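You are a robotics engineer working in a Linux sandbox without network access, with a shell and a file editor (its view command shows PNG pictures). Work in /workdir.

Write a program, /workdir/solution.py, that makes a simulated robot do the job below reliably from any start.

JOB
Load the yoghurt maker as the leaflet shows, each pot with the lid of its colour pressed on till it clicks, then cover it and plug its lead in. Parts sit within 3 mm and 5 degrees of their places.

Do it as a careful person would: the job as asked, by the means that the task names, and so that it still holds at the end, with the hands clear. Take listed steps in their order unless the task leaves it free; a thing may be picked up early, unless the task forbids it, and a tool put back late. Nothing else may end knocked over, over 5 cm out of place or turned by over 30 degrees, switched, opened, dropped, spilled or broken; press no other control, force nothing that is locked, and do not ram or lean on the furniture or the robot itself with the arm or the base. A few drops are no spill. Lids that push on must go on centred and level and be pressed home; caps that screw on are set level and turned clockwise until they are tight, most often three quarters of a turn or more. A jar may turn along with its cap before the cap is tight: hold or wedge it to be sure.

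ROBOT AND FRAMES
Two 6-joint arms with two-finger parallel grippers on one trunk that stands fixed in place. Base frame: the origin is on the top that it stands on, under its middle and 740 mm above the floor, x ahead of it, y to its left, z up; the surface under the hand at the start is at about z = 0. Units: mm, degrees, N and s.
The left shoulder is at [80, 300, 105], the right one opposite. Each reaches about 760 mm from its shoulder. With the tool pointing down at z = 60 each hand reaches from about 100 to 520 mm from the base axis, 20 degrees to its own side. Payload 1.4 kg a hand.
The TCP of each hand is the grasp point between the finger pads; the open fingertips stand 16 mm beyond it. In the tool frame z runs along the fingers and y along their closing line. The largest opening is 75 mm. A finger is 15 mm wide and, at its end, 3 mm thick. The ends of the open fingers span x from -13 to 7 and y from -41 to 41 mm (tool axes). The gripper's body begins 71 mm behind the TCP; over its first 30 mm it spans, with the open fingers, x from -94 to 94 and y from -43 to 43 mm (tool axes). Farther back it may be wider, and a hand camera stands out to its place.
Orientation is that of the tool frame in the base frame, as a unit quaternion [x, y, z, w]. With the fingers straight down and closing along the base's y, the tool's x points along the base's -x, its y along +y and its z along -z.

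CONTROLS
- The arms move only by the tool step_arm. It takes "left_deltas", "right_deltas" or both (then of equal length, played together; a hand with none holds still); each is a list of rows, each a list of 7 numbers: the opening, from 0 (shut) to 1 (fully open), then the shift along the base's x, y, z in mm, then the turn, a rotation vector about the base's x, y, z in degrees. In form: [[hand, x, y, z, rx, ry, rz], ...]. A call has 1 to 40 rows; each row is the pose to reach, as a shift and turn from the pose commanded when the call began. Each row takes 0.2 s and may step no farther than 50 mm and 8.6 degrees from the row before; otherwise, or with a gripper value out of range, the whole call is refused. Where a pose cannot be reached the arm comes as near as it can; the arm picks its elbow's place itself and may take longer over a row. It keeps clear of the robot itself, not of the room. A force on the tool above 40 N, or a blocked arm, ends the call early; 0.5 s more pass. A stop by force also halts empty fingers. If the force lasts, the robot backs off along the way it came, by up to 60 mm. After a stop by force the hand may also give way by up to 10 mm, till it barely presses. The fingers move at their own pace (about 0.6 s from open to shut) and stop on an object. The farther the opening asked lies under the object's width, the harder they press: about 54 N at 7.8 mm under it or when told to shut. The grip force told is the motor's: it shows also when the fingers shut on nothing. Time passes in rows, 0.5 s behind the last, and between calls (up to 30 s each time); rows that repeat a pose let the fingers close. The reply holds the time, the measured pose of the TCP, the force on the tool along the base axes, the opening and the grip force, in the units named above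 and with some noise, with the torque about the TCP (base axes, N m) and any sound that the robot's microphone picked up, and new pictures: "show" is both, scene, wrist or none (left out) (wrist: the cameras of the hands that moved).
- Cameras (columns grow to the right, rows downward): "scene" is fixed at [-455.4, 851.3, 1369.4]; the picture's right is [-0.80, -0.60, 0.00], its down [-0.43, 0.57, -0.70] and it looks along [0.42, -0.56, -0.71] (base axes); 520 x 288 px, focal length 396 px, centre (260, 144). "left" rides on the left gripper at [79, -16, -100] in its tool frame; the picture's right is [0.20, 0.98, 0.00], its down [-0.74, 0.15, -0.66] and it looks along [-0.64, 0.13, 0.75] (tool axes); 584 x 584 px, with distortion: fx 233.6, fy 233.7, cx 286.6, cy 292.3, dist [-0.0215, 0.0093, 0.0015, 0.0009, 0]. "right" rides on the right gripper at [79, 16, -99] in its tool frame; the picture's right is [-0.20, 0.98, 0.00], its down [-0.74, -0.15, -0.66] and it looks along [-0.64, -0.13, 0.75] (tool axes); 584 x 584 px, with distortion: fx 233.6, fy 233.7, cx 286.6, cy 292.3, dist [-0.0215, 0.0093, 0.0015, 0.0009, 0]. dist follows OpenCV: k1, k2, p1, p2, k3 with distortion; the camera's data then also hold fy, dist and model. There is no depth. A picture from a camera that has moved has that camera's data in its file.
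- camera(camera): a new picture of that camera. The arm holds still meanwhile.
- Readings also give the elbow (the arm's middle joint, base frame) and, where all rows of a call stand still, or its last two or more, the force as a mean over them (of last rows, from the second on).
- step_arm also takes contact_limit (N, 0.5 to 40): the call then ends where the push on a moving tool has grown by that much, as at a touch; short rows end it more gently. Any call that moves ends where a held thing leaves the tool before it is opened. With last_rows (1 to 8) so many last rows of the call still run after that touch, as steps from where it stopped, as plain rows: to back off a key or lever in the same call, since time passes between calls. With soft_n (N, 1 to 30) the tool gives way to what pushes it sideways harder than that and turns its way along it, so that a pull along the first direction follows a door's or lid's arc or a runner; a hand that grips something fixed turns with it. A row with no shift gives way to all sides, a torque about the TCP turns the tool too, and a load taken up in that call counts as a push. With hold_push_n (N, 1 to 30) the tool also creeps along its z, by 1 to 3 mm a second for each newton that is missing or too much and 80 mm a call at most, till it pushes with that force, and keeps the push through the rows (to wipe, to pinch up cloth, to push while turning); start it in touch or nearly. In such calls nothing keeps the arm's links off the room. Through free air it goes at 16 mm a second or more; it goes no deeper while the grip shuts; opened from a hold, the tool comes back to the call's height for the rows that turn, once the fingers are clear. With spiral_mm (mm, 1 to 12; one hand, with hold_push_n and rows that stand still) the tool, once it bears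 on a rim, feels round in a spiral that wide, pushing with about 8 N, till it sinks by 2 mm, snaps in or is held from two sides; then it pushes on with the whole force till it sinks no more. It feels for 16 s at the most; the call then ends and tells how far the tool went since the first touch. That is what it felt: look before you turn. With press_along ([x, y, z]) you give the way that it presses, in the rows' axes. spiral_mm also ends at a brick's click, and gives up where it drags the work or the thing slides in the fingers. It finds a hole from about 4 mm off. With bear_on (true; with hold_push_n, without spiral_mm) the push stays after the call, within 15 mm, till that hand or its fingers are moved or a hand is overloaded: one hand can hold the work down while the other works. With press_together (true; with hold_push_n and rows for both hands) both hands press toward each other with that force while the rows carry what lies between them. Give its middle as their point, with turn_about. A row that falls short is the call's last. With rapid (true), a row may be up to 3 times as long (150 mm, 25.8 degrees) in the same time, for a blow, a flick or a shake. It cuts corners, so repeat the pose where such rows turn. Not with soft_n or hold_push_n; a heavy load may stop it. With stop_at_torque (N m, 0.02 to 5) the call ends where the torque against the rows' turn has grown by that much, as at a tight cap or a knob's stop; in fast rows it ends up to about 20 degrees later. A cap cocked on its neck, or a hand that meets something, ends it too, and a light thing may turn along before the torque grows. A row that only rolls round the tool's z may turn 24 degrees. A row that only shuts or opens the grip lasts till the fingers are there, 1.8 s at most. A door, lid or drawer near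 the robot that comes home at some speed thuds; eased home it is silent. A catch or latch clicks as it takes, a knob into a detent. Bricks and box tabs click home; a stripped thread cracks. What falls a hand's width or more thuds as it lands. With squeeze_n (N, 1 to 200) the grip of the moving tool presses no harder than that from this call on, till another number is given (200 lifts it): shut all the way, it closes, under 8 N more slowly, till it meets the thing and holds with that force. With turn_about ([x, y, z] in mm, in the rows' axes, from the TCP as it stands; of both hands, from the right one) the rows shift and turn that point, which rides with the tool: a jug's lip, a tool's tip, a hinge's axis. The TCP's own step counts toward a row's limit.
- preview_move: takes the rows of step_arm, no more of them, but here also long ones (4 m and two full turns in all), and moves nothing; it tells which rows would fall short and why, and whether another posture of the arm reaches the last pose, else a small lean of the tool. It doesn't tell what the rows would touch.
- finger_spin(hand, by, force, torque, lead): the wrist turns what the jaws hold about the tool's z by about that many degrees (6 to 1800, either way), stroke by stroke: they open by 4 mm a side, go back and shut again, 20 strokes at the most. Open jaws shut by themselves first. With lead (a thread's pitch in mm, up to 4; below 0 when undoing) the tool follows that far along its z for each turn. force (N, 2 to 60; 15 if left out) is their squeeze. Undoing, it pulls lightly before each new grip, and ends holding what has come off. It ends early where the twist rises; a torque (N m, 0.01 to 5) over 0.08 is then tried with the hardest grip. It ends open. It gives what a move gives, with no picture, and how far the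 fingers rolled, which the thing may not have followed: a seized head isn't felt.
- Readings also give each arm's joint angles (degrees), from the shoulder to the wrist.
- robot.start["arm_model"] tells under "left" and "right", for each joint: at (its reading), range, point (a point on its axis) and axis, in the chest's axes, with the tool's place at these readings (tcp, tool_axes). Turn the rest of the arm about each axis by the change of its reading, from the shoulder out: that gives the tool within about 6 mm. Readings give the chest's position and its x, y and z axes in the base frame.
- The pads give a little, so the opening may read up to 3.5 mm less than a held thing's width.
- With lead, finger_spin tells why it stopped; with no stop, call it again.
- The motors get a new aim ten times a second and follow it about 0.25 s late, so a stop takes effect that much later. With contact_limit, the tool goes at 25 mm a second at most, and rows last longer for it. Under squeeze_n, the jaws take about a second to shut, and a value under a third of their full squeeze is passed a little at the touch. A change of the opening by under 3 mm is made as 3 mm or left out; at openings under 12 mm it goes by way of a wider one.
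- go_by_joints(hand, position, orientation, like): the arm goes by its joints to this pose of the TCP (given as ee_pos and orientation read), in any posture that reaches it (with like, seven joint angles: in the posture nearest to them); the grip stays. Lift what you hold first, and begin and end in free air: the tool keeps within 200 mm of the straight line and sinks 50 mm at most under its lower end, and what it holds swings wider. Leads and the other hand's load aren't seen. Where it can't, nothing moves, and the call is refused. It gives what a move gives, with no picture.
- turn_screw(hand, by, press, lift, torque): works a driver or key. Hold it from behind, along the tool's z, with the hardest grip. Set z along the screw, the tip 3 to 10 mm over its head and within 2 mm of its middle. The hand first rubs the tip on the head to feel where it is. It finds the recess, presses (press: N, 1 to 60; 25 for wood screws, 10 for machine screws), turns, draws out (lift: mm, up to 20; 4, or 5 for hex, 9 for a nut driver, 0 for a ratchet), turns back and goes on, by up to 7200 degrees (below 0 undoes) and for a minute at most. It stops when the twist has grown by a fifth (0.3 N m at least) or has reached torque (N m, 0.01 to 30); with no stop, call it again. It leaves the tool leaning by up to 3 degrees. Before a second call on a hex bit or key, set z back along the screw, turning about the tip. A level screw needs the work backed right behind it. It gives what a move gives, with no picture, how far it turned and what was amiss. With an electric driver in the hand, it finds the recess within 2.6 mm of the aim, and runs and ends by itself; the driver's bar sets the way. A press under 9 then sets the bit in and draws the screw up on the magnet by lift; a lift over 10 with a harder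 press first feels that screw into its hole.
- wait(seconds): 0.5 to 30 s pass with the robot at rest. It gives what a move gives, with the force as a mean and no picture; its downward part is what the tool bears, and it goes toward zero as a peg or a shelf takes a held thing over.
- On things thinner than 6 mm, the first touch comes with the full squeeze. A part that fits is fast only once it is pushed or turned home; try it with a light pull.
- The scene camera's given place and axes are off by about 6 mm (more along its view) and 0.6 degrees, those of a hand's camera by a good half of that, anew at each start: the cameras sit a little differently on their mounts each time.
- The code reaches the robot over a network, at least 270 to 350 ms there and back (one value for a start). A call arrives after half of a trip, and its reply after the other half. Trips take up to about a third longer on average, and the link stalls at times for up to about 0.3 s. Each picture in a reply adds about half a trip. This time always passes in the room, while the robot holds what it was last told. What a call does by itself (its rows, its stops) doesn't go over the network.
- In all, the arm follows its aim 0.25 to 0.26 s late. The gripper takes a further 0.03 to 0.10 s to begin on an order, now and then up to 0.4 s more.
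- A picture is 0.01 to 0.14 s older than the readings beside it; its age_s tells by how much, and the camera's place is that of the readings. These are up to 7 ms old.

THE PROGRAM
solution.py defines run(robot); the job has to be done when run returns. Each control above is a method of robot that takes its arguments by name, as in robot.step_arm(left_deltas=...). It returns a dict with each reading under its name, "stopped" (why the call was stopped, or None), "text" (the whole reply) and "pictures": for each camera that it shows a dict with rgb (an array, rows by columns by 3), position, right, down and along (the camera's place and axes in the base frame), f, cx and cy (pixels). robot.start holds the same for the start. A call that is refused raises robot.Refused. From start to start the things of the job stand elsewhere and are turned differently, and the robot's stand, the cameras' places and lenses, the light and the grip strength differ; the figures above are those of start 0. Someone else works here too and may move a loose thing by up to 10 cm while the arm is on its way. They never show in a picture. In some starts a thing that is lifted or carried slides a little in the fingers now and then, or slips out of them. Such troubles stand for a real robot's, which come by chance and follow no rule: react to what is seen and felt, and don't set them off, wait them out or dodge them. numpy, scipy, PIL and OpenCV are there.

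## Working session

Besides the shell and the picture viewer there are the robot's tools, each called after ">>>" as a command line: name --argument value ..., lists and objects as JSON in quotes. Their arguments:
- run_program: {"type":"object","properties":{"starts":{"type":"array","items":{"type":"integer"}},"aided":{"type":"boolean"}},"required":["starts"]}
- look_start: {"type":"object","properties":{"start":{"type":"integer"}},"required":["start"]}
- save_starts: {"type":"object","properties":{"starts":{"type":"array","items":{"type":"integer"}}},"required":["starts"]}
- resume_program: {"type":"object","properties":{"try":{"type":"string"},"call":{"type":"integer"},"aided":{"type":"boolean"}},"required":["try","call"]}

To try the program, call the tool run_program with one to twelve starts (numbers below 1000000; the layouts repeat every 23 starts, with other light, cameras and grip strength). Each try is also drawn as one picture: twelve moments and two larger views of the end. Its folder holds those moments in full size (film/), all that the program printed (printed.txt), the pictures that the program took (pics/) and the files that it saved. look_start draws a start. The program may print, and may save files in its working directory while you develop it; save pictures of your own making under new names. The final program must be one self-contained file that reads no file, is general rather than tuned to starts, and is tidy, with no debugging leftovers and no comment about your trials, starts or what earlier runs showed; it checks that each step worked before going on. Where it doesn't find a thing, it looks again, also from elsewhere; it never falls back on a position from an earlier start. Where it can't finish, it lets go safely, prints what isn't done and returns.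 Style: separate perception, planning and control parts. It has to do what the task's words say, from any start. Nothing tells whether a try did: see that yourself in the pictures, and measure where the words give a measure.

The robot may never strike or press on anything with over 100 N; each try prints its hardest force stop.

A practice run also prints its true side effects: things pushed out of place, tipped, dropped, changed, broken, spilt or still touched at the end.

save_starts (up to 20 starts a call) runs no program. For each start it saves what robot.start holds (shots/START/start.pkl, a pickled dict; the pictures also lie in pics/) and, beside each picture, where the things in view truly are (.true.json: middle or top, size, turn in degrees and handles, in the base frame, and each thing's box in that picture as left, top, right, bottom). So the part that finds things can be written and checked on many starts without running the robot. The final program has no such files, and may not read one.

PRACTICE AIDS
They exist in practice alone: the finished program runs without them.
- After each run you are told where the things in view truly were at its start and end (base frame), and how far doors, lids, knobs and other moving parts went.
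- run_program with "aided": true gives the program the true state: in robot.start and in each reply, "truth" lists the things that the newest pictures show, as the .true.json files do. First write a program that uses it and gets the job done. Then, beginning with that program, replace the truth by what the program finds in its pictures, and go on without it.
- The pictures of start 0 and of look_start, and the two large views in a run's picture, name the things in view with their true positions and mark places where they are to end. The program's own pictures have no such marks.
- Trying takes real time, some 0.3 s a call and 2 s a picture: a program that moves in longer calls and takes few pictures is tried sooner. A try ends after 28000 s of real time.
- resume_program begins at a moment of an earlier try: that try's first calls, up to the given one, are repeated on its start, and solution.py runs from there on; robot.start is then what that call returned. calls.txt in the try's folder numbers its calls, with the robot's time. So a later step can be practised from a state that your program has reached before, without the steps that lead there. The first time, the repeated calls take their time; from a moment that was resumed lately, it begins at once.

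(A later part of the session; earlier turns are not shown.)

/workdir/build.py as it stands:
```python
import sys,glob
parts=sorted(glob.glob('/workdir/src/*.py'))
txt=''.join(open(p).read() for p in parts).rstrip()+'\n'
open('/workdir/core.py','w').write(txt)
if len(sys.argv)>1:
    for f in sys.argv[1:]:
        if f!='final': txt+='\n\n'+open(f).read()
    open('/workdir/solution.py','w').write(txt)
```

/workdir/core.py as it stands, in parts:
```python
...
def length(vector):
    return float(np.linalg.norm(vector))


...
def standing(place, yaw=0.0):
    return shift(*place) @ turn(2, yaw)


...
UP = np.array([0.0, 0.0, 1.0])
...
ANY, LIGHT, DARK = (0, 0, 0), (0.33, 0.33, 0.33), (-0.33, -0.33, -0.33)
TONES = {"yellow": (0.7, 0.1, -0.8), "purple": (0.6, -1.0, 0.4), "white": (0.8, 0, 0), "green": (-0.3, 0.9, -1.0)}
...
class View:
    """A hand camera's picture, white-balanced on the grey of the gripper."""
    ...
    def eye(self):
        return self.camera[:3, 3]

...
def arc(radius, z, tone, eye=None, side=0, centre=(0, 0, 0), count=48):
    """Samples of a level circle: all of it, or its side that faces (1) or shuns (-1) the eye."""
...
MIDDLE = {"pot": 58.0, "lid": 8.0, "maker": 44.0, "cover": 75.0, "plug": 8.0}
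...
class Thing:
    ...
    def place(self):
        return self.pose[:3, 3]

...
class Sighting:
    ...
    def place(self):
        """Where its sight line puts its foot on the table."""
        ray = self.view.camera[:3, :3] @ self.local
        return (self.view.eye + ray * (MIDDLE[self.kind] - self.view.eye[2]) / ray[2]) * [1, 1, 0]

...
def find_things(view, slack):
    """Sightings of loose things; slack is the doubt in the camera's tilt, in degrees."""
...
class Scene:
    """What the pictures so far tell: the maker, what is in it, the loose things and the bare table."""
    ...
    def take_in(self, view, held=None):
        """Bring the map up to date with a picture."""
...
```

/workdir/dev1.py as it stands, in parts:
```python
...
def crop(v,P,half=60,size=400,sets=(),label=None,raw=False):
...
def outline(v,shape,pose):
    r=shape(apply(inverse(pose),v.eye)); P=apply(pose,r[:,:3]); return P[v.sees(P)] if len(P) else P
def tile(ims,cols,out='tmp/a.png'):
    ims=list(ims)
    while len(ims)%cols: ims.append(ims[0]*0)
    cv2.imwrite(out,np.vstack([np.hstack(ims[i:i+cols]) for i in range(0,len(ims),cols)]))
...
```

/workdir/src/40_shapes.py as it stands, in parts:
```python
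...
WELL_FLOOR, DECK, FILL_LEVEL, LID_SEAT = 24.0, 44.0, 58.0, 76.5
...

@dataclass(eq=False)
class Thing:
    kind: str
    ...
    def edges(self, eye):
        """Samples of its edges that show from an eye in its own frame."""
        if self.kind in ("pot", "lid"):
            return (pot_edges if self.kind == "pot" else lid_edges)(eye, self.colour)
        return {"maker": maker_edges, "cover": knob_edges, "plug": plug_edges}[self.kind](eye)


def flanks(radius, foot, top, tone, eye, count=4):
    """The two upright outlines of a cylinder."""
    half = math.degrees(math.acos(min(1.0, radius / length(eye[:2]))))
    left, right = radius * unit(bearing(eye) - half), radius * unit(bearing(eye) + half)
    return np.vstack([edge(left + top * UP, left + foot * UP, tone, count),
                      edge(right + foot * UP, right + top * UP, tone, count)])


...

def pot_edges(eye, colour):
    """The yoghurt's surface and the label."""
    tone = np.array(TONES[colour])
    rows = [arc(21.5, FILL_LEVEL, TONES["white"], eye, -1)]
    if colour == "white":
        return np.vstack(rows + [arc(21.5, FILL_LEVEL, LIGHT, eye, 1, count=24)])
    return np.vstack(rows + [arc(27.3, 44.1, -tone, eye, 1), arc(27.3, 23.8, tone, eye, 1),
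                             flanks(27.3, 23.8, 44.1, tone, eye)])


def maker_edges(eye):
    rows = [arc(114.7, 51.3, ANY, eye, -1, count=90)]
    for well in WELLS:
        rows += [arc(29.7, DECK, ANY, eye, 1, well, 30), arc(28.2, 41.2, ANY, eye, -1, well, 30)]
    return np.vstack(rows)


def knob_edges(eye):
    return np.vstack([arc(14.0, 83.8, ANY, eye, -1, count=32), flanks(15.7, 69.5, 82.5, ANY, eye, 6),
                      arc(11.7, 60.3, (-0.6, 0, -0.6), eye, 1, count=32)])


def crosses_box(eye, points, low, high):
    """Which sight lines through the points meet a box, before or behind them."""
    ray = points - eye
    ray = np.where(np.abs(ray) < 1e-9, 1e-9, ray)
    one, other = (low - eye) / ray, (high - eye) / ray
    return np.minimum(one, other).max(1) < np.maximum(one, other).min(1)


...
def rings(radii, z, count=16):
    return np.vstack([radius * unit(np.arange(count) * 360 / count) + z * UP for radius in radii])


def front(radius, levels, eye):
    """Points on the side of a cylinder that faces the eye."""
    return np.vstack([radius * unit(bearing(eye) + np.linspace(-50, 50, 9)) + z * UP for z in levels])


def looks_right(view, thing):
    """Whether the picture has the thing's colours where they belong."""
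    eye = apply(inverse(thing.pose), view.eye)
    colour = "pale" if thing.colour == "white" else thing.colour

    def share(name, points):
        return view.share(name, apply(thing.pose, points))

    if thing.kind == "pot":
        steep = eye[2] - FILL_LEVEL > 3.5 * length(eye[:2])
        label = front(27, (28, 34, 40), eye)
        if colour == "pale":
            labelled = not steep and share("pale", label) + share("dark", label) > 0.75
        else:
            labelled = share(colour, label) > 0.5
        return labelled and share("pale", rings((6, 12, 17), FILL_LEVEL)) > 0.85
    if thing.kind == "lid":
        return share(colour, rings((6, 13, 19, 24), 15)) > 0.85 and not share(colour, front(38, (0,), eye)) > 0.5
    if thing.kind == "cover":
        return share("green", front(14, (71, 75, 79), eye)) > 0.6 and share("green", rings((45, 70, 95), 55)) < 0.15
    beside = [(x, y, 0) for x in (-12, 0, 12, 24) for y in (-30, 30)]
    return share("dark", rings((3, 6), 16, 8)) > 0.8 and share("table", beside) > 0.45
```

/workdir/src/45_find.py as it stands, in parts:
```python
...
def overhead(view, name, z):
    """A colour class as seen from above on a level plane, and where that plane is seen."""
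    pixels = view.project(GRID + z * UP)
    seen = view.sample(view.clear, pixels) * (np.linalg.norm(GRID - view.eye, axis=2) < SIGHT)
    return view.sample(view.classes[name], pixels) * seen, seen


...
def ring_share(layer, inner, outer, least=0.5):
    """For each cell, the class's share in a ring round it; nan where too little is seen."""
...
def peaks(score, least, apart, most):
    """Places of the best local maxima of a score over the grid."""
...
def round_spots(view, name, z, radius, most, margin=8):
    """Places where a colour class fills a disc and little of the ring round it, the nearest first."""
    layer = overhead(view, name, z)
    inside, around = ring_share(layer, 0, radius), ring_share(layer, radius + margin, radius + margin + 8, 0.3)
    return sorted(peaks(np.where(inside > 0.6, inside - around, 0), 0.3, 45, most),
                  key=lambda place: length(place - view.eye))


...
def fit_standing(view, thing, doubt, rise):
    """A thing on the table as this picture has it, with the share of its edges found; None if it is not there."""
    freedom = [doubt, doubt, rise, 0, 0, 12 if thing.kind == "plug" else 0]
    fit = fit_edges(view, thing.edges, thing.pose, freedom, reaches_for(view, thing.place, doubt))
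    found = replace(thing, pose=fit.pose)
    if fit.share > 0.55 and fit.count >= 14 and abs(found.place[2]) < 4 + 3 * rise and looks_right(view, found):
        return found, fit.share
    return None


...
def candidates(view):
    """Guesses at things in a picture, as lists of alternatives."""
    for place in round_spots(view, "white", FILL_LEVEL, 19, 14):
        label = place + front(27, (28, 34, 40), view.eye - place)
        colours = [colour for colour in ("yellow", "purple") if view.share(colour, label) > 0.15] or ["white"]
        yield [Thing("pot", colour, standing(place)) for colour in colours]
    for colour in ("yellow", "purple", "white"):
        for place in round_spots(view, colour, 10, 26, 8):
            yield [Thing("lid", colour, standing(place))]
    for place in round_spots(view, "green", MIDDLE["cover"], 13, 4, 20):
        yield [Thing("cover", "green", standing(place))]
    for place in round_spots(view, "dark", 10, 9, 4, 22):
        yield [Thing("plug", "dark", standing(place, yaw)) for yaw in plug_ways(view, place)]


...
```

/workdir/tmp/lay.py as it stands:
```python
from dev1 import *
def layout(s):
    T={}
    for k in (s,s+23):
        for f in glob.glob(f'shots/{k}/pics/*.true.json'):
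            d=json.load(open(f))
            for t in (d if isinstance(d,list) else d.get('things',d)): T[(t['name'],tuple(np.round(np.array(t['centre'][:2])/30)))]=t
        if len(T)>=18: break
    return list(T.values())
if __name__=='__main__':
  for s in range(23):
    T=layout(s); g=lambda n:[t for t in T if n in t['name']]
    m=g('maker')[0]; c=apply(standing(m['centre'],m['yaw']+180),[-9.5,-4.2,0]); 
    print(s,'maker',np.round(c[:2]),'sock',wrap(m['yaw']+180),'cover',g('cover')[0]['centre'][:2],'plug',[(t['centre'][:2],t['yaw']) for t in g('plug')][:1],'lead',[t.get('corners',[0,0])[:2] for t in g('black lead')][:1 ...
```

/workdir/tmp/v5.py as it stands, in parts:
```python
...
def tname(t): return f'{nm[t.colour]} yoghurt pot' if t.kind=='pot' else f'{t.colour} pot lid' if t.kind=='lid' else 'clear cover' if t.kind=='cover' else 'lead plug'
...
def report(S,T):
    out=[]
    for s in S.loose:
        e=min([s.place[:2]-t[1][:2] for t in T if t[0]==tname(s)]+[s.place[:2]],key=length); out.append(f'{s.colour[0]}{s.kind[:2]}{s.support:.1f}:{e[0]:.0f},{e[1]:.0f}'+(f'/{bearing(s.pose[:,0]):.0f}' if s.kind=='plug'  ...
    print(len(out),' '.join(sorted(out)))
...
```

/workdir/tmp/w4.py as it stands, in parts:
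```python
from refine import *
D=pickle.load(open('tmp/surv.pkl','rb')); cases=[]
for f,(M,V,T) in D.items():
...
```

View /workdir/tmp/a.png

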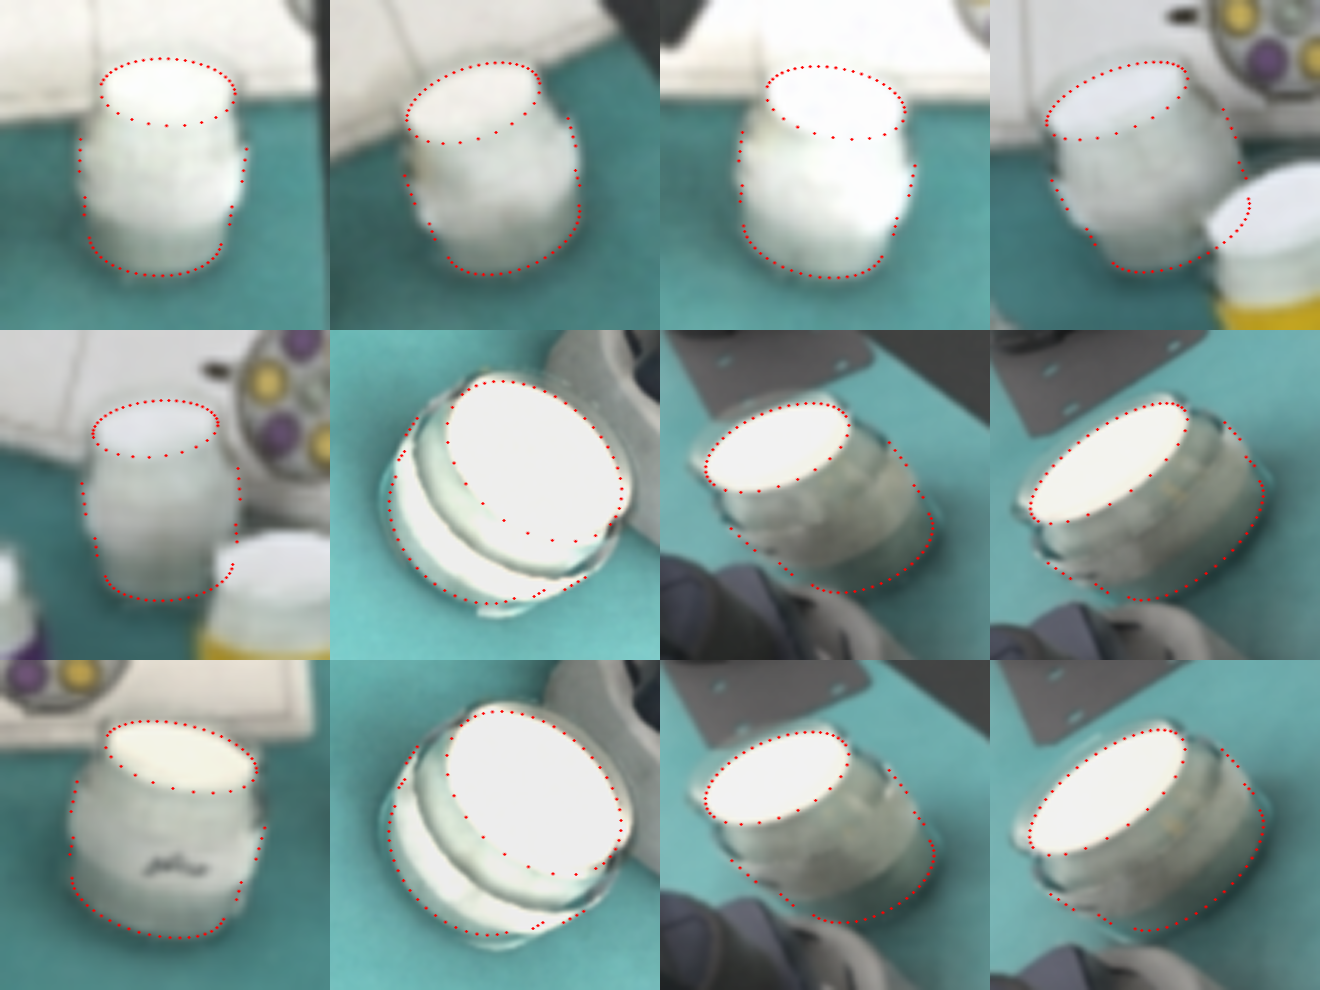

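```bash
cd /workdir && python3 - <<'E'
import re
p='src/40_shapes.py'; s=open(p).read()
old=s[s.index('def pot_edges'):s.index('def maker_edges')]
new='''def pot_edges(eye, colour):
    """The yoghurt's surface and the label. A white label is faint, so the yoghurt's foot stands in for it."""
    tone = np.array(TONES[colour])
    rows = [arc(21.5, FILL_LEVEL, TONES["white"], eye, -1), flanks(27.3, 23.8, 44.1, tone, eye)]
    if colour != "white":
        return np.vstack(rows + [arc(27.3, 44.1, -tone, eye, 1), arc(27.3, 23.8, tone, eye, 1)])
    rows.append(arc(21.5, FILL_LEVEL, LIGHT, eye, 1, count=24))
    if eye[2] > 1.8 * length(eye[:2]):
        return np.vstack(rows + [arc(27.3, 23.8, tone, eye, 1)])
    return np.vstack(rows + [arc(23.1, 2.5, tone, eye, 1), flanks(25.1, 7, 21, tone, eye, 3)])


'''
s=s.replace(old,new)
s=s.replace('''def crosses_box(''','''def cover_edges(eye):
    return np.vstack([knob_edges(eye), arc(107.0, 0.5, (0, -0.5, -0.5), eye, 1, count=40)])


def crosses_box(''',1).replace('"cover": knob_edges','"cover": cover_edges')
old=s[s.index('    if thing.kind == "pot":\n        steep'):]
new='''    if thing.kind == "pot":
        label = front(27, (28, 34, 40), eye)
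        if colour == "pale":
            labelled = eye[2] - FILL_LEVEL < 3.5 * length(eye[:2]) and share("table", label) < 0.3 and max(
                share("yellow", label), share("purple", label)) < 0.1 and not share("table", front(40, (0,), eye)) < 0.3
        else:
            labelled = share(colour, label) > 0.5
        return labelled and share("pale", rings((6, 12, 17), FILL_LEVEL)) > 0.85
    if thing.kind == "lid":
        return share(colour, rings((6, 13, 19, 24), 15)) > 0.85 and not share("table", front(38, (0,), eye)) < 0.4
    if thing.kind == "cover":
        return (share("green", front(14, (71, 75, 79), eye)) > 0.6 and share("green", rings((45, 70, 95), 55)) < 0.15
                and not share("table", front(107, (8, 20, 32), eye)) < 0.5)
    beside = [(x, y, 0) for x in (-12, 0, 12, 24) for y in (-30, 30)]
    return share("dark", rings((3, 6), 16, 8)) > 0.8 and share("table", beside) > 0.45


'''
s=s.replace(old,new); open(p,'w').write(s)
p='src/45_find.py'; s=open(p).read()
s=s.replace('''@dataclass(eq=False)
class Sighting''','''def pot_spots(view):
    """Places with a white disc over them, or with a pale top over something that stands out on the table."""
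    table = overhead(view, "table", 6)
    upright = (ring_share(table, 0, 18) < 0.3) & (ring_share(overhead(view, "pale", FILL_LEVEL), 0, 17) > 0.8)
    feet = peaks(np.where(upright, ring_share(table, 31, 39), 0), 0.3, 45, 12)
    return round_spots(view, "white", FILL_LEVEL, 19, 14) + feet


@dataclass(eq=False)
class Sighting''',1)
s=s.replace('for place in round_spots(view, "white", FILL_LEVEL, 19, 14):','for place in pot_spots(view):')
open(p,'w').write(s)
E
cat > tmp/w5.py <<'E'
from dev1 import *
sys.path.insert(0,'tmp'); from v5 import report
D=pickle.load(open('tmp/surv.pkl','rb'))
for f,(M,V,T) in D.items():
    V=[View(*v) for v in V]; S=Scene(); S.maker=Thing('maker','white',M); t0=time.time()
    for v in V: S.take_in(v)
    print(f,len(V),round(time.time()-t0,1)); report(S,T)
E
./py tmp/w5.py
```

```text
runs/007_start0 16 8.0
18 dpl0.2:38,-291/47 dpl0.5:275,-122/180 gco1.3:1,-2 pli0.9:-0,1 pli2.4:-1,-3 pli2.9:-1,0 ppo1.1:-1,-3 ppo1.7:-1,-4 ppo1.8:-1,-3 wli1.3:-2,-2 wpo1.3:-2,-2 yli0.3:192,182 yli1.8:-1,-5 yli2.7:-1,-1 yli2.9:-1,-0 ypo0.9:1,-4 ypo1.6:-1,-3 ypo1.8:-0,-3
runs/007_start12 16 8.1
18 dpl2.3:-16,-3/-180 gco0.1:600,-350 gco1.3:-15,-0 pli0.8:-18,0 pli1.0:-16,3 pli2.9:-16,-2 ppo1.2:-12,-2 ppo1.7:-16,-2 ppo2.5:-15,0 wli0.4:159,251 wli1.2:-16,-2 wpo1.2:-19,3 yli0.6:-16,-1 yli1.4:-12,-3 yli1.9:-17,-2 ypo1.3:-13,-5 ypo1.6:-18,-3 ypo2.2:-13,-2
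runs/007_start21 16 6.7
16 gco0.6:-4,3 pli1.2:-1,4 pli2.2:-3,3 pli2.2:-3,5 ppo1.8:-3,0 ppo2.0:-3,2 ppo2.2:-3,1 wli1.2:-2,2 wpo0.1:786,169 wpo1.1:-3,3 yli0.3:-2,3 yli1.4:-3,1 yli1.9:-2,5 ypo1.2:-3,2 ypo1.9:-2,3 ypo2.3:-2,4
runs/007_start6 16 7.4
18 dpl0.9:-2,0/180 gco1.2:-1,1 pli1.3:-1,-1 pli1.7:-2,-0 pli3.0:-1,1 ppo0.8:-2,0 ppo1.6:-2,-0 ppo1.7:-2,-0 wli0.1:636,-866 wli0.5:79,-539 wli3.5:-2,0 wpo1.0:-2,-1 yli1.3:-2,-1 yli1.3:-2,-2 yli2.8:-2,-0 ypo0.9:-0,-3 ypo1.3:-0,-4 ypo1.8:-1,-1
runs/019_start21 14 6.2
17 gco0.3:258,-431 gco0.4:-9,0 pli1.2:-2,2 pli1.9:-3,4 pli2.2:-3,3 ppo1.7:-3,2 ppo2.0:-4,3 ppo2.3:-4,3 wli0.7:-2,0 wpo0.1:469,254 wpo1.2:-4,5 yli0.3:0,-0 yli1.4:-5,2 yli1.9:-2,4 ypo1.2:-4,5 ypo2.0:-3,3 ypo2.2:-2,3
runs/011_start1 14 6.8
20 dpl1.8:278,-124/179 gco1.4:0,-3 pli0.9:4,-2 pli1.3:1,-2 pli2.5:3,-6 ppo0.9:-0,-5 ppo0.9:0,-6 ppo1.9:-2,-6 wli2.3:3,-2 wpo0.1:414,434 wpo1.3:1,-6 yli0.1:16,238 yli0.2:-175,244 yli0.2:254,231 yli0.9:1,-3 yli1.9:-2,-5 yli2.5:4,-4 ypo0.6:1,-5 ypo1.1:0,-5 ypo1.4:-2,-5
```

```bash
cd /workdir && cat > tmp/w6.py <<'E'
from dev1 import *
sys.path.insert(0,'tmp'); from v5 import tname
D=pickle.load(open('tmp/surv.pkl','rb')); ims=[]
for f,(M,V,T) in D.items():
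    V=[View(*v) for v in V]
    for v in V:
        v.blockers=[(M,115,52)]
        for s in find_things(v,.7):
            if min([length(s.place[:2]-t[1][:2]) for t in T if t[0]==tname(s)]+[999])>45 and length(s.place[:2]-(277,-122))>20:
                th=Thing(s.kind,s.colour,standing(s.place,s.yaw))
                ims.append(crop(v,s.place+MIDDLE[s.kind]*UP,int(80*233/length(v.eye-s.place))+5,260,[(outline(v,th.edges,th.pose),(0,0,255))],label=f'{f[-7:]} {s.colour[0]}{s.kind} {s.share:.2f} {s.error:.0f}'))
tile(ims,6)
E
./py tmp/w6.py
```

```text
(no output)
```

View /workdir/tmp/a.png

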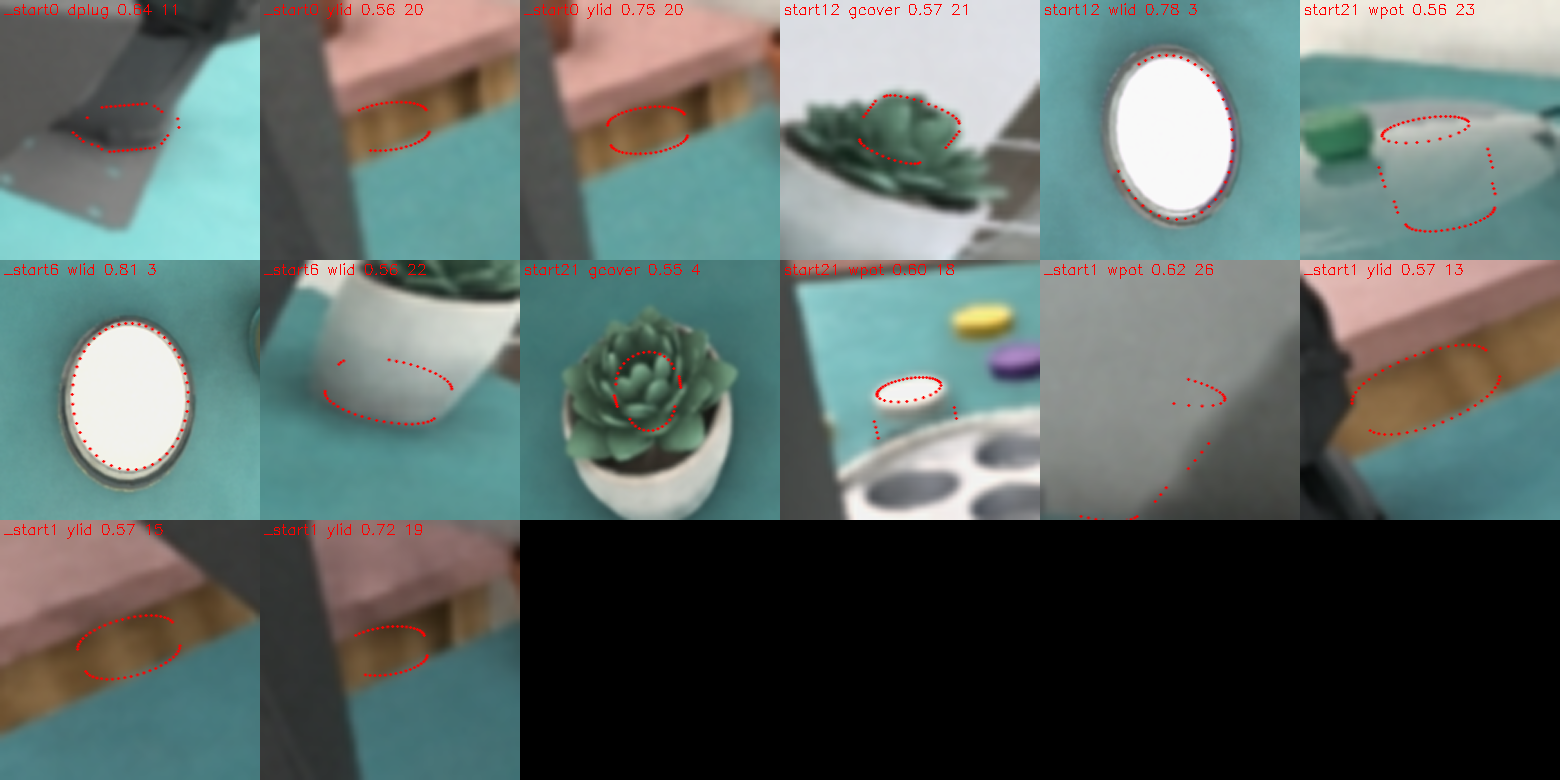

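```bash
cd /workdir && python3 - <<'E'
p='src/40_shapes.py'; s=open(p).read()
old=s[s.index('    if thing.kind == "pot":\n        label'):s.index('    if thing.kind == "cover":\n        return (share')]
new='''    if thing.colour == "white" and eye[2] - MIDDLE[thing.kind] > 3.5 * length(eye[:2]):
        return False    # from straight above, any pot looks like a white lid
    on_table = not share("table", front(39, (0,), eye)) < 0.35
    if thing.kind == "pot":
        label = front(27, (28, 34, 40), eye)
        if thing.colour == "white":
            labelled = on_table and share("table", label) < 0.3 and share("yellow", label) + share("purple", label) < 0.1
        else:
            labelled = share(colour, label) > 0.5
        return labelled and share("pale", rings((6, 12, 17), FILL_LEVEL)) > 0.85
    if thing.kind == "lid":
        return on_table and share(colour, rings((6, 13, 19, 24), 15)) > 0.85
'''
s=s.replace(old,new); open(p,'w').write(s)
p='src/45_find.py'; s=open(p).read()
s=s.replace('fit.share > 0.55 and fit.count >= 14','fit.share > 0.63 and fit.count >= 14'); open(p,'w').write(s)
E
./py tmp/w5.py | cut -c1-420; for e in 9 10 11; do echo "# e$e"; cat exp/e$e.py; done; ls exp
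```

```text
runs/007_start0 16 8.9
18 dpl0.2:38,-291/47 dpl0.5:275,-122/180 gco1.3:1,-2 pli0.9:-0,1 pli2.4:-1,-3 pli2.9:-1,0 ppo1.1:-1,-3 ppo1.7:-1,-4 ppo1.8:-1,-3 wli1.3:-2,-2 wpo1.3:-2,-2 yli0.1:214,179 yli1.8:-1,-5 yli2.7:-1,-1 yli2.9:-1,-0 ypo0.9:1,-4 ypo1.4:-1,-3 ypo1.8:-0,-3
runs/007_start12 16 8.4
16 dpl2.3:-16,-3/-180 gco1.3:-15,-0 pli0.8:-18,0 pli1.0:-16,3 pli2.9:-16,-2 ppo1.2:-12,-2 ppo1.7:-16,-2 ppo2.5:-15,0 wli1.2:-16,-2 wpo1.2:-19,3 yli0.6:-16,-1 yli1.4:-12,-3 yli1.9:-17,-2 ypo1.3:-13,-5 ypo1.6:-18,-3 ypo2.2:-13,-2
runs/007_start21 16 7.4
15 gco0.6:-4,3 pli1.2:-1,4 pli2.2:-3,3 pli2.2:-3,5 ppo1.8:-3,0 ppo2.0:-3,2 ppo2.2:-3,1 wli1.2:-2,2 wpo1.1:-3,3 yli0.3:-2,3 yli1.4:-3,1 yli1.9:-2,5 ypo1.2:-3,2 ypo1.9:-2,3 ypo2.3:-2,4
runs/007_start6 16 8.5
16 dpl0.9:-2,0/180 gco1.2:-1,1 pli1.3:-1,-1 pli1.7:-2,-0 pli3.0:-1,1 ppo0.8:-2,0 ppo1.6:-2,-0 ppo1.7:-2,-0 wli3.0:-1,1 wpo1.0:-2,-1 yli1.3:-2,-1 yli1.3:-2,-2 yli2.8:-2,-0 ypo0.9:-0,-3 ypo1.3:-0,-4 ypo1.8:-1,-1
runs/019_start21 14 6.6
15 gco0.4:-9,0 pli1.2:-2,2 pli1.9:-3,4 pli2.2:-3,3 ppo1.7:-3,2 ppo2.0:-4,3 ppo2.3:-4,3 wli0.7:-2,0 wpo1.2:-4,5 yli0.3:0,-0 yli1.4:-5,2 yli1.9:-2,4 ypo1.2:-4,5 ypo2.0:-3,3 ypo2.2:-2,3
runs/011_start1 14 7.3
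17 dpl1.8:278,-124/179 gco1.4:0,-3 pli0.9:4,-2 pli1.3:1,-2 pli2.5:3,-6 ppo0.9:-0,-5 ppo0.9:0,-6 ppo1.9:-2,-6 wli2.3:3,-2 wpo1.3:1,-6 yli0.2:254,231 yli0.9:1,-3 yli1.9:-2,-5 yli2.5:4,-4 ypo0.6:1,-5 ypo1.1:0,-5 ypo1.4:-2,-5
# e9
def run(robot):
    r,L,R,ex,M,near=resume(robot,'/workdir/runs/011_start1/cal.pkl')
    try:
        a=R; k=a.linkage; H=inverse(standing([280.3,-123.8,-.5],180))@hand_pose([280.1,-123.8,19.4],0,10)
        jmove(L,hand_pose([330,-10,60],-75,25),True)
        at=lambda gap,dy=0,dz=0:M@standing([133+27+gap,dy,17+dz],180)@H
        a.nudge(at(12)); a.settle(at(12)); v=a.view()
        g=fit_edges(v,boss_edges,M,[4,4,.3,0,0,0],(14,10,6,4,3,2)); M=g.pose; print(apply(M,SOCKET),g.share,g.count)
        f=fit_edges(v,plug_edges,a.tool@inverse(H),[1,1,1,1,2,2],(4,3,2),masked=False); print(untwist(H@inverse(a.tool)@f.pose),f.share)
        rel=lambda:untwist(inverse(at(0)@inverse(H))@a.tool@inverse(H))
        for dy,dz in ((0,4),(0,-4),(0,2),(0,-2),(3,0),(0,0)):
            a.nudge(at(3,dy,dz)); a.settle(at(3,dy,dz),.4); a.nudge(at(3,dy,dz)); L.send([L.aim],look=True); print(dy,dz,'from',rel())
            bias=k.joints(a.aim)-a.joints; u=-M[:3,0]
            for F in (1,3,6)+((9,12,15,18,22) if dy==dz==0 else ()):
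                x=max(rel()[0],0); q=a.calibration.joints(at(-x,dy,dz))
                A=k.forward(q+bias+np.degrees(jac(k,q).T@(u*F)/KJ)); a.send(line(a.aim,A,4)+[A]*2)
                print('  ',F,rel(),a.force,notes(a),tru(r,'maker',M[:3,3]) if F>6 else '')
                if F>8: L.send([L.aim],look=True)
            if dy or dz: A=k.forward(a.calibration.joints(at(4,dy,dz))+bias); a.send(line(a.aim,A,6)+[A])
    finally: r.save(ex)
# e10
def touch(a,n=20,step=3,lag=4):
    z0=a.aim[2,3]-a.read[2,3]
    for k in range(n):
        a.send([raised(a.aim,-step)]*2)
        if z0-(a.aim[2,3]-a.read[2,3])>lag: break
def drag(r,a,P,top,name,inset,dist,t=58):
    u=unit(bearing(P-a.linkage.base)); hd=bearing(u); az=-a.linkage.side*hd
    def at(p,z): g=hand_pose([0,0,0],hd,t,90); return shift(*(np.r_[p[:2],z]-apply(g,[0,0,16])))@g
    Q=P-inset*u; jmove(a,cyl(a,az,400,170,40)); jmove(a,at(Q-80*u,top+60)); print(notes(a),a.joints)
    a.follow(line(a.tool,at(Q,top+15)),look=True); a.settle(at(Q,top+15)); print(tru(r,name,P),notes(a),a.joints)
    touch(a); st(a,'touch'); print(apply(a.tool,[0,0,16]),Q); A=a.aim
    for d in range(30,dist+1,30):
        a.send(line(a.aim,shift(*(-d*u))@A,10),look=True); print(d,apply(a.tool,[0,0,16]),a.force,tru(r,name,P),notes(a))
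    a.follow(line(a.tool,raised(a.tool,50)),look=True); print(tru(r,name,P)); jmove(a,cyl(a,az,400,170,40))
def run(robot):
    r,L,R,ex,M,near=resume(robot,'/workdir/runs/019_start21/cal.pkl')
    try:
        a=L; P=min([g[2] for g in ex['G'] if g[0]=='lid'],key=lambda p:length(p[:2]-[700,510])); print(P,M[:3,3])
        jmove(a,cyl(a,18,300,170,30)); over(a,radial(a,P-190*unit(bearing(P-a.linkage.base)),110,35))
        f=fit_edges(a.view(),lambda e:lid_edges(e,'yellow'),standing(P),[20,20,3,0,0,0],(14,8,5,3,2)); P=f.pose[:3,3]; print(P,f.share,tru(r,'lid',P)); K=np.array(tru(r,'cover',P)[0])+P-tru(r,'lid',P)[0]
        a.set_opening(0); drag(r,a,P,16+P[2],'lid',10,90)
        drag(r,a,K,66,'cover',55,120)
        for t in (55,70):
            jmove(a,cyl(a,70,430,170,t)); a.follow(line(a.tool,cyl(a,70,430,30+(t-55)*1.7+20,t))); touch(a,lag=5); print(t,(a.tool@a.calibration.mount)[:3,3],a.tool[:3,3],a.force,notes(a))
    finally: r.save(ex)
# e11
def touch(a,n=20,step=3,lag=4):
    z0=a.aim[2,3]-a.read[2,3]
    for k in range(n):
        a.send([raised(a.aim,-step)]*2)
        if z0-(a.aim[2,3]-a.read[2,3])>lag: break
def run(robot):
    r,L,R,ex,M,near=resume(robot,'/workdir/runs/019_start21/cal.pkl')
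    try:
        a=L; K=np.array([814,286,7.]); u=unit(bearing(K-a.linkage.base)); t=76
        def at(p,z,t=t): g=hand_pose([0,0,0],bearing(u),t); return shift(*(np.r_[p[:2],z]-apply(g,[0,0,12])))@g
        jmove(a,cyl(a,0,300,190,30)); jmove(a,cyl(a,0,560,170,50),True); a.set_opening(55)
        jmove(a,at(K-60*u,140),True); print(notes(a),a.joints); a.follow(line(a.tool,at(K-30*u,95)),look=True); a.settle(at(K-30*u,88))
        for d in (15,5,0): a.nudge(at(K-d*u,85),look=True); st(a,d); print(a.joints,tru(r,'cover',K))
        a.set_opening(0,look=True); st(a,'grip'); print(tru(r,'cover',K))
        a.nudge(at(K-8*u,97),look=True); st(a); print(tru(r,'cover',K))
        a.nudge(at(K-40*u,110),look=True); st(a); print(tru(r,'cover',K))
        a.nudge(at(K-140*u+[0,80,0],110),look=True); st(a); print(tru(r,'cover',K))
        a.nudge(at(K-140*u+[0,80,0],82)); st(a); a.set_opening(60,look=True); print(tru(r,'cover',K)); a.follow(line(a.tool,raised(a.tool,70)))
        a.set_opening(0); P=np.array([400,480,0]); u=unit(bearing(P-a.linkage.base))
        for t in (55,70):
            jmove(a,at(P,190,t)); a.follow(line(a.tool,at(P,40+(t-55)*1.9,t))); touch(a,lag=5); print(t,(a.tool@a.calibration.mount)[:3,3],apply(a.tool,[0,0,16]),a.force,notes(a))
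    finally: r.save(ex)
common.py
e1.py
e10.py
e11.py
e2.py
e3.py
e4.py
e5.py
e6.py
e7.py
e8.py
e9.py
```

```bash
cd /workdir && cat runs/021_start21/printed.txt | cut -c1-220; cat runs/020_start21/printed.txt | cut -c1-220 | head -40; ./py tmp/lay.py
```

```text
[] [-0.1 49.  63.7 -6.8 87.2  0.5]
15 [789.2 286.2  96.9] F [-5.1  0.5  0. ] w 54.9 0.2 None []
[ 0.2 66.1 43.2 -5.5 87.5  1.1] ([813.0, 287.0, 42.0], 0, -133.0)
5 [797.5 286.4  87.2] F [-5.4  0.7  0.4] w 54.9 0.0 None []
[ 0.2 72.3 31.7  1.6 87.6  1.2] ([813.0, 287.0, 42.0], 0, -133.0)
0 [802.8 286.2  94. ] F [-0.4  1.   1.4] w 54.9 0.1 None []
[ 0.2 76.4 22.5  6.  87.5  1.2] ([813.0, 287.0, 42.0], 0, -133.0)
grip [802.  286.3  90.9] F [-2.4  0.1  2.3] w 31.0 50.5 None []
([812.0, 287.0, 43.0], 0, -133.0)
 [797.9 286.2 105.4] F [-2.   0.2  0.6] w 31.0 50.6 None []
([805.0, 287.0, 42.0], 0, -133.0)
 [756.5 287.5  91.8] F [ 6.2  0.4 -0.3] w 31.0 50.7 None []
([768.0, 287.0, 42.0], 0, -134.0)
 [659.3 367.6 104.7] F [ 3.6  1.  -1.3] w 31.0 50.9 None []
([672.0, 365.0, 57.0], 3, -134.0)
 [662.9 368.6  96.4] F [-1.3 -0.7  2. ] w 31.0 51.2 None []
([679.0, 367.0, 42.0], 0, -134.0)
55 [292.6 407.9  12. ] [402.9 480.3   8.7] [-3.4 -1.3 18.9] ['stops so far: 4, the hardest at 52 N', 'stopped in row 2 (left hand): the force on the tool passed its limit at 48 N (the readings are from after the stop); t
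70 [294.1 407.3  19.8] [400.2 479.7  49.6] [-10.5  -4.1  22.2] ['stops so far: 5, the hardest at 52 N', 'stopped in row 2 (left hand): the force on the tool passed its limit at 48 N (the readings are from after the stop)
[757.8 505.9   0. ] [458.9 175.    0. ]
[757.1 507.6   7.6] 0.8913043478260869 ([756.0, 509.0, 8.0], 0, -95.0)
[] [-22.2  41.1  82.8   0.1  84.5  87.3]
([756.0, 509.0, 8.0], 0, -95.0) [] [-21.5  65.8  47.5  10.4  84.5  88.7]
touch [737.  501.3  32.1] F [0.4 0.6 3.1] w 0.0 39.2 None []
[750.1 505.3  23.8] [747.5 504.8   7.6]
30 [724.7 498.5  24.2] [4.  1.  2.2] ([735.0, 502.0, 8.0], 0, -94.0) []
60 [695.6 489.4  23.5] [3.5 1.1 1.9] ([710.0, 493.0, 8.0], 0, -94.0) []
90 [667.1 482.   22.8] [3.5 1.  1.8] ([685.0, 487.0, 8.0], 0, -94.0) []
([685.0, 487.0, 8.0], 0, -94.0)
[] [-5.1 34.2 84.4  5.5 83.9 87.2]
([813.0, 287.0, 42.0], 0, -133.0) [] [-4.2 57.7 53.  13.4 84.  88.7]
touch [745.7 286.8  76.5] F [ 0.3 -0.3  1.7] w 0.0 39.2 None []
[759.2 286.5  67.9] [759.1 286.7  41.6]
30 [733.5 286.9  68.5] [ 4.2 -0.3  1.5] ([806.0, 287.0, 42.0], 0, -133.0) []
60 [704.7 288.   67.9] [3.9 0.  1.5] ([796.0, 288.0, 42.0], 0, -133.0) []
90 [668.  288.8  56. ] [ 2.7  0.5 -1.2] ([795.0, 288.0, 42.0], 0, -133.0) []
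120 [637.3 290.   55.6] [ 3.2 -0.1 -0.7] ([795.0, 288.0, 42.0], 0, -133.0) []
([795.0, 288.0, 42.0], 0, -133.0)
55 [181.2 588.5 -18.6] [208.2 704.3 -10.1] [-0.6  0.5  1.4] []
70 [183.7 594.5 -24.4] [209.2 704.5  13.9] [-1.   0.3  1. ] []
0 maker [ 275. -299.] sock 172.0 cover [532.0, 22.0] plug [] lead []
1 maker [ 356. -302.] sock 90.0 cover [544.0, 38.0] plug [] lead []
2 maker [ 356. -302.] sock 90.0 cover [544.0, 50.0] plug [] lead []
3 maker [ 356. -302.] sock 90.0 cover [514.0, 60.0] plug [] lead []
4 maker [ 356. -302.] sock 90.0 cover [556.0, 63.0] plug [] lead []
5 maker [ 356. -302.] sock 90.0 cover [533.0, 70.0] plug [([277.0, -120.0], 90.0)] lead []
6 maker [ 260. -344.] sock -176.0 cover [513.0, 72.0] plug [] lead []
7 maker [392. 170.] sock 45.0 cover [752.0, 298.0] plug [([464.0, 356.0], 45.0)] lead []
8 maker [ 402. -300.] sock 4.0 cover [511.0, 25.0] plug [] lead [[[302.0, -120.0, 8.0], [827.0, 60.0, 95.0]]]
9 maker [392. 100.] sock 45.0 cover [769.0, 231.0] plug [] lead []
10 maker [ 356. -302.] sock 90.0 cover [521.0, 30.0] plug [([277.0, -120.0], 90.0)] lead []
11 maker [ 356. -302.] sock 90.0 cover [543.0, 47.0] plug [] lead []
12 maker [371. 262.] sock -91.0 cover [491.0, 586.0] plug [] lead []
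13 maker [392. 170.] sock 45.0 cover [784.0, 320.0] plug [] lead []
14 maker [392. 170.] sock 45.0 cover [756.0, 323.0] plug [] lead []
15 maker [ 356. -302.] sock 90.0 cover [521.0, 58.0] plug [] lead []
16 maker [ 356. -302.] sock 90.0 cover [529.0, 72.0] plug [([277.0, -120.0], 90.0)] lead []
17 maker [ 356. -302.] sock 90.0 cover [537.0, 31.0] plug [] lead []
18 maker [ 356. -252.] sock 90.0 cover [517.0, 82.0] plug [] lead []
19 maker [ 356. -302.] sock 90.0 cover [513.0, 34.0] plug [] lead []
20 maker [ 356. -252.] sock 90.0 cover [501.0, 59.0] plug [] lead []
21 maker [463. 170.] sock 45.0 cover [813.0, 287.0] plug [] lead []
22 maker [392. 100.] sock 45.0 cover [773.0, 248.0] plug [([464.0, 285.0], 45.0)] lead []
```

```bash
cd /workdir && for e in 3 4 5 6; do echo "# e$e"; cat exp/e$e.py; done; cat runs/012_start1/printed.txt | cut -c1-200 | head -60
```

```text
# e3
def run(robot):
    r=Rec(robot); L,R=Arm(r,'left'),Arm(r,'right')
    V,M,G=survey([L,R]); a=R; ex=dict(off=[x.calibration.offsets for x in (L,R)],mount=[x.calibration.mount for x in (L,R)],M=M,G=[(g[0].kind,g[0].colour,g[0].place) for g in G],n=len(r.log))
    pickle.dump(ex,open('cal.pkl','wb'))
    near=lambda kind,P:min([g[0] for g in G if g[0].kind==kind],key=lambda s:length(s.place[:2]-P))
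    try:
        s=near('pot',[263,-489]); th,held=grab(r,a,'pot',s.colour,s.place,45); print(tru(r,'pot',a.tool[:3,3]),(a.tool@held)[:3,3])
        over(a,upright(a,held,M[:3,3]+[0,0,75],0)); v=a.view(); v.blockers=[(a.tool@held,29,66)]; f=fit_maker(v,M,4); print(f.pose[:3,3],f.share,tru(r,'yoghurt pot',a.tool[:3,3]),(a.tool@held)[:3,3])
        W=f.pose[:3,3]; descend(a,upright(a,held,W+[0,0,49],0)); a.view(); print(tru(r,'yoghurt pot',a.tool[:3,3]),(a.tool@held)[:3,3]-W)
        for z in (38,30,26,22,18,14,10):
            if a.nudge(upright(a,held,W+[0,0,z],0)) or a.force[2]>18: st(a); break
            print(z,(a.tool@held)[:3,3]-W,a.force,notes(a))
        a.set_opening(68,look=True); print(tru(r,'yoghurt pot',a.tool[:3,3])); a.follow(line(a.tool,raised(a.tool,50)),look=True); top=tru(r,'yoghurt pot',a.tool[:3,3]); print(top); a.set_opening(75)
        s=near('lid',[143,-206]); th,held=grab(r,a,'lid',s.colour,s.place,19); print(tru(r,'lid',a.tool[:3,3]),(a.tool@held)[:3,3])
        Z=top[0][2]+32
        over(a,upright(a,held,M[:3,3]+[0,0,Z+25],0)); v=a.view(); v.blockers=[(a.tool@held,29,17),(M,29,Z)]; f=fit_maker(v,M,4); W=f.pose[:3,3];print(W,f.share,tru(r,'lid',a.tool[:3,3]),(a.tool@held)[:3,3])
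        descend(a,upright(a,held,W+[0,0,Z+4],0)); a.view(); print(tru(r,'lid',a.tool[:3,3]),(a.tool@held)[:3,3]-W)
        for k in range(10):
            o=a.send([raised(a.aim,-3)]*2); print((a.tool@held)[:3,3]-W,a.force,a.opening,notes(a))
            if o or 'click' in a.reply['text']: break
        a.view(); print(tru(r,'lid',a.tool[:3,3]))
        a.set_opening(70); a.follow(line(a.tool,raised(a.tool,50)),look=True); print(tru(r,'lid',a.tool[:3,3]))
    finally: r.save(ex)
# e4
def run(robot):
    r,L,R,ex,M,near=resume(robot,'/workdir/runs/011_start1/cal.pkl'); a=R
    try:
        a.set_opening(75)
        s=near('lid',[293,-50]); th,held=grab(r,a,'lid',s[1],s[2],19); print(tru(r,'lid',a.tool[:3,3]),(a.tool@held)[:3,3])
        Z=88
        over(a,upright(a,held,M[:3,3]+[0,0,Z+25],0)); v=a.view(); v.blockers=[(a.tool@held,29,17),(M,29,Z)]; f=fit_maker(v,M,4); W=f.pose[:3,3];print(W,f.share,tru(r,'lid',a.tool[:3,3]),(a.tool@held)[:3,3])
        descend(a,upright(a,held,W+[0,0,Z+6],0)); a.view(); print(tru(r,'lid',a.tool[:3,3]),(a.tool@held)[:3,3]-W)
        for k in range(14):
            o=a.send([raised(a.aim,-2.5)]*2); print((a.tool@held)[:3,3]-W,a.force,a.opening,notes(a))
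            if o or 'click' in a.reply['text']: break
        a.view(); print(tru(r,'lid',a.tool[:3,3]))
        a.set_opening(70); a.follow(line(a.tool,raised(a.tool,50)),look=True); print(tru(r,'lid',a.tool[:3,3]))
        rows=[[1.,*map(float,difference(a.aim,cyl(a,0,rr,45,15)))] for rr in (300,200,180,160,140,120)]
        o=robot.preview_move(right_deltas=rows); print(o)
    finally: r.save(ex)
# e5
def run(robot):
    r,L,R,ex,M,near=resume(robot,'/workdir/runs/011_start1/cal.pkl'); a=L
    try:
        # drag a lid with shut fingers
        s=near('lid',[314,162]); P=s[2]; a.set_opening(0); u=unit(bearing(P-a.linkage.base)); hd=bearing(u)
        jmove(a,cyl(a,0,250,170,15))
        g=hand_pose(P+[0,0,60],hd,55,90); g=shift(*(P-apply(g,[0,0,16]))[:2],0)@g
        jmove(a,raised(g,80)); a.follow(line(a.tool,g),look=True); print(tru(r,'lid',P)); st(a)
        for k in range(14):
            a.send([raised(a.aim,-15 if k<2 else -3)]*2); 
            if a.force[2]>9: break
        st(a,'touch'); A=a.aim
        a.send(line(A,shift(*(-50*u))@A,8),look=True); st(a,'drag'); print(tru(r,'lid',P))
        a.follow(line(a.tool,raised(a.tool,100)),look=True); print(tru(r,'lid',P))
        # cover
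        a.set_opening(75); jmove(a,cyl(a,0,250,170,15)); K=np.array([544,38,0.])
        over(a,radial(a,K,150,35)); print(tru(r,'cover',K)); a.follow(line(a.tool,radial(a,K,110,35)),look=True)
        descend(a,radial(a,K,86,35),(10,0)); st(a); a.set_opening(0,look=True); st(a,'knob'); print(tru(r,'cover',K))
        a.follow(line(a.tool,raised(a.tool,40)),look=True); st(a,'lift'); print(tru(r,'cover',K))
        A=a.tool; a.follow(line(A,shift(-40,30,0)@A)+line(shift(-40,30,0)@A,A),look=True); print(tru(r,'cover',K))
        a.follow(line(a.tool,raised(a.tool,-38),8)); st(a); a.set_opening(75); a.follow(line(a.tool,raised(a.tool,70))); jmove(a,cyl(a,60,200,170,10))
        # views of plug and socket
        a=R; jmove(a,cyl(a,-20,250,170,15))
        for P,z,hd,t in (((277,-120),90,40,10),((277,-120),60,0,10),((277,-120),70,90,0),((277,-120),70,120,0),((356,-150),110,0,15),((356,-140),60,-60,10),((340,-130),70,-75,0)):
            T=hand_pose(np.r_[P,z],hd,t); print(a.calibration.joints(T),end=' '); over(a,T); print(notes(a))
    finally: r.save(ex)
# e6
def run(robot):
    r,L,R,ex,M,near=resume(robot,'/workdir/runs/011_start1/cal.pkl'); K=[]
    try:
        a=L; a.set_opening(0); k=a.linkage
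        over(a,cyl(a,15,300,50,20)); a.follow(line(a.tool,cyl(a,15,300,20,20),10))
        def rec(): K.append((k.joints(a.aim),a.joints,np.r_[a.force,a.reply['left_wrist_torque']]))
        for i in range(12):
            a.send([raised(a.aim,-2)]*3); rec()
            if a.force[2]>22: break
        st(a,'press'); A=a.aim
        for d in ((12,0,0,0,0,0),(25,0,0,0,0,0),(0,0,0,0,0,0),(-12,0,0,0,0,0),(-25,0,0,0,0,0),(0,0,0,0,0,0),(0,12,0,0,0,0),(0,25,0,0,0,0),(0,0,0,0,0,0),(0,-12,0,0,0,0),(0,-25,0,0,0,0),(0,0,0,0,0,0)):
            B=moved(A,np.array(d,float)); s=a.send(line(a.aim,B,4)+[B]*2); rec(); print(d[:2],a.tool[:3,3],a.force,s)
            if s: break
        a.follow(line(a.tool,raised(a.tool,120)))
        a=R; a.set_opening(36)
        over(a,radial(a,M[:3,3],120,5)); f=fit_maker(a.view(),M,5); M=standing(f.pose[:3,3]*[1,1,0],bearing(f.pose[:,0])); print(M[:3,3],f.share)
        G=M@hand_pose([36,0,46],-90,0); descend(a,G,(30,0)); a.set_opening(0,look=True); st(a,'web'); print(tru(r,'maker',M[:3,3]))
        H=inverse(M)@a.tool
        for a0,a1 in ((0,-30),(-30,-70),(-70,-30),(-30,50)):
            a.follow([M@turn(2,x)@H for x in np.linspace(a0,a1,abs(a1-a0)//4)],look=True); st(a,a1); print(tru(r,'maker',M[:3,3]),difference(a.tool,M@turn(2,a1)@H))
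        a.set_opening(36); a.follow(line(a.tool,raised(a.tool,90)),look=True); print(tru(r,'maker',M[:3,3]))
    finally: r.save(K)
fit [298.8 -52.7   0.1] 1.0
grip [298.1 -52.9  19.4] F [-1.3 -0.7 13.9] w 54.4 56.5 None []
([295.0, -48.0, 65.0], 0, -108.0) [299.4 -51.3  58.7]
[ 355.5 -305.     2.6] 0.7172774869109948 ([349.0, -301.0, 122.0], 1, -155.0) [ 350.9 -306.4  114.1]
([354.0, -300.0, 104.0], 1, -155.0) [ 0.5  0.3 93.8]
[ 0.4  0.2 91.3] [ 1.2 -0.1  0.2] 54.4 []
[-0.2  0.2 88.5] [ 1.3 -0.8  0.5] 54.4 []
[-0.1 -0.3 85.7] [1.4 0.1 0.6] 54.4 []
[ 0.8  0.7 84.3] [0.3 0.  0.8] 54.4 []
[ 0.7  0.5 81.8] [0.1 0.7 0.8] 54.4 []
[ 0.5  0.6 79.1] [ 0.7 -0.2 -0.1] 54.4 []
[ 1.2  0.5 77.2] [ 0.  -0.4  1.5] 54.4 []
[ 0.9 -0.3 75. ] [-1.3 -0.7  1. ] 54.4 []
[ 1.   0.2 74. ] [ 1.4  0.4 10.3] 54.4 []
[ 0.9  0.6 72.5] [-0.1  0.2 15.2] 54.4 ['heard: snap']
[ 0.9  0.3 72. ] [-2.4 -0.8 20. ] 54.4 []
[ 0.7  0.1 71.5] [-3.   0.2 22.4] 54.4 []
[ 0.4  0.3 68.8] [-2.4 -1.1 24.9] 54.4 []
[-1.1 -0.5 67.2] [-3.   0.3 26.9] 54.4 []
([354.0, -300.0, 84.0], 0, -155.0)
([354.0, -300.0, 84.0], 0, -155.0)
{'stopped': None, 'text': "right hand would fall short: row 3, 4, 5, 6 (row 3: the arm would meet the robot's body; short by 7.0 mm and 0.0 degrees; no clear posture reaches the last pose from here; i
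```

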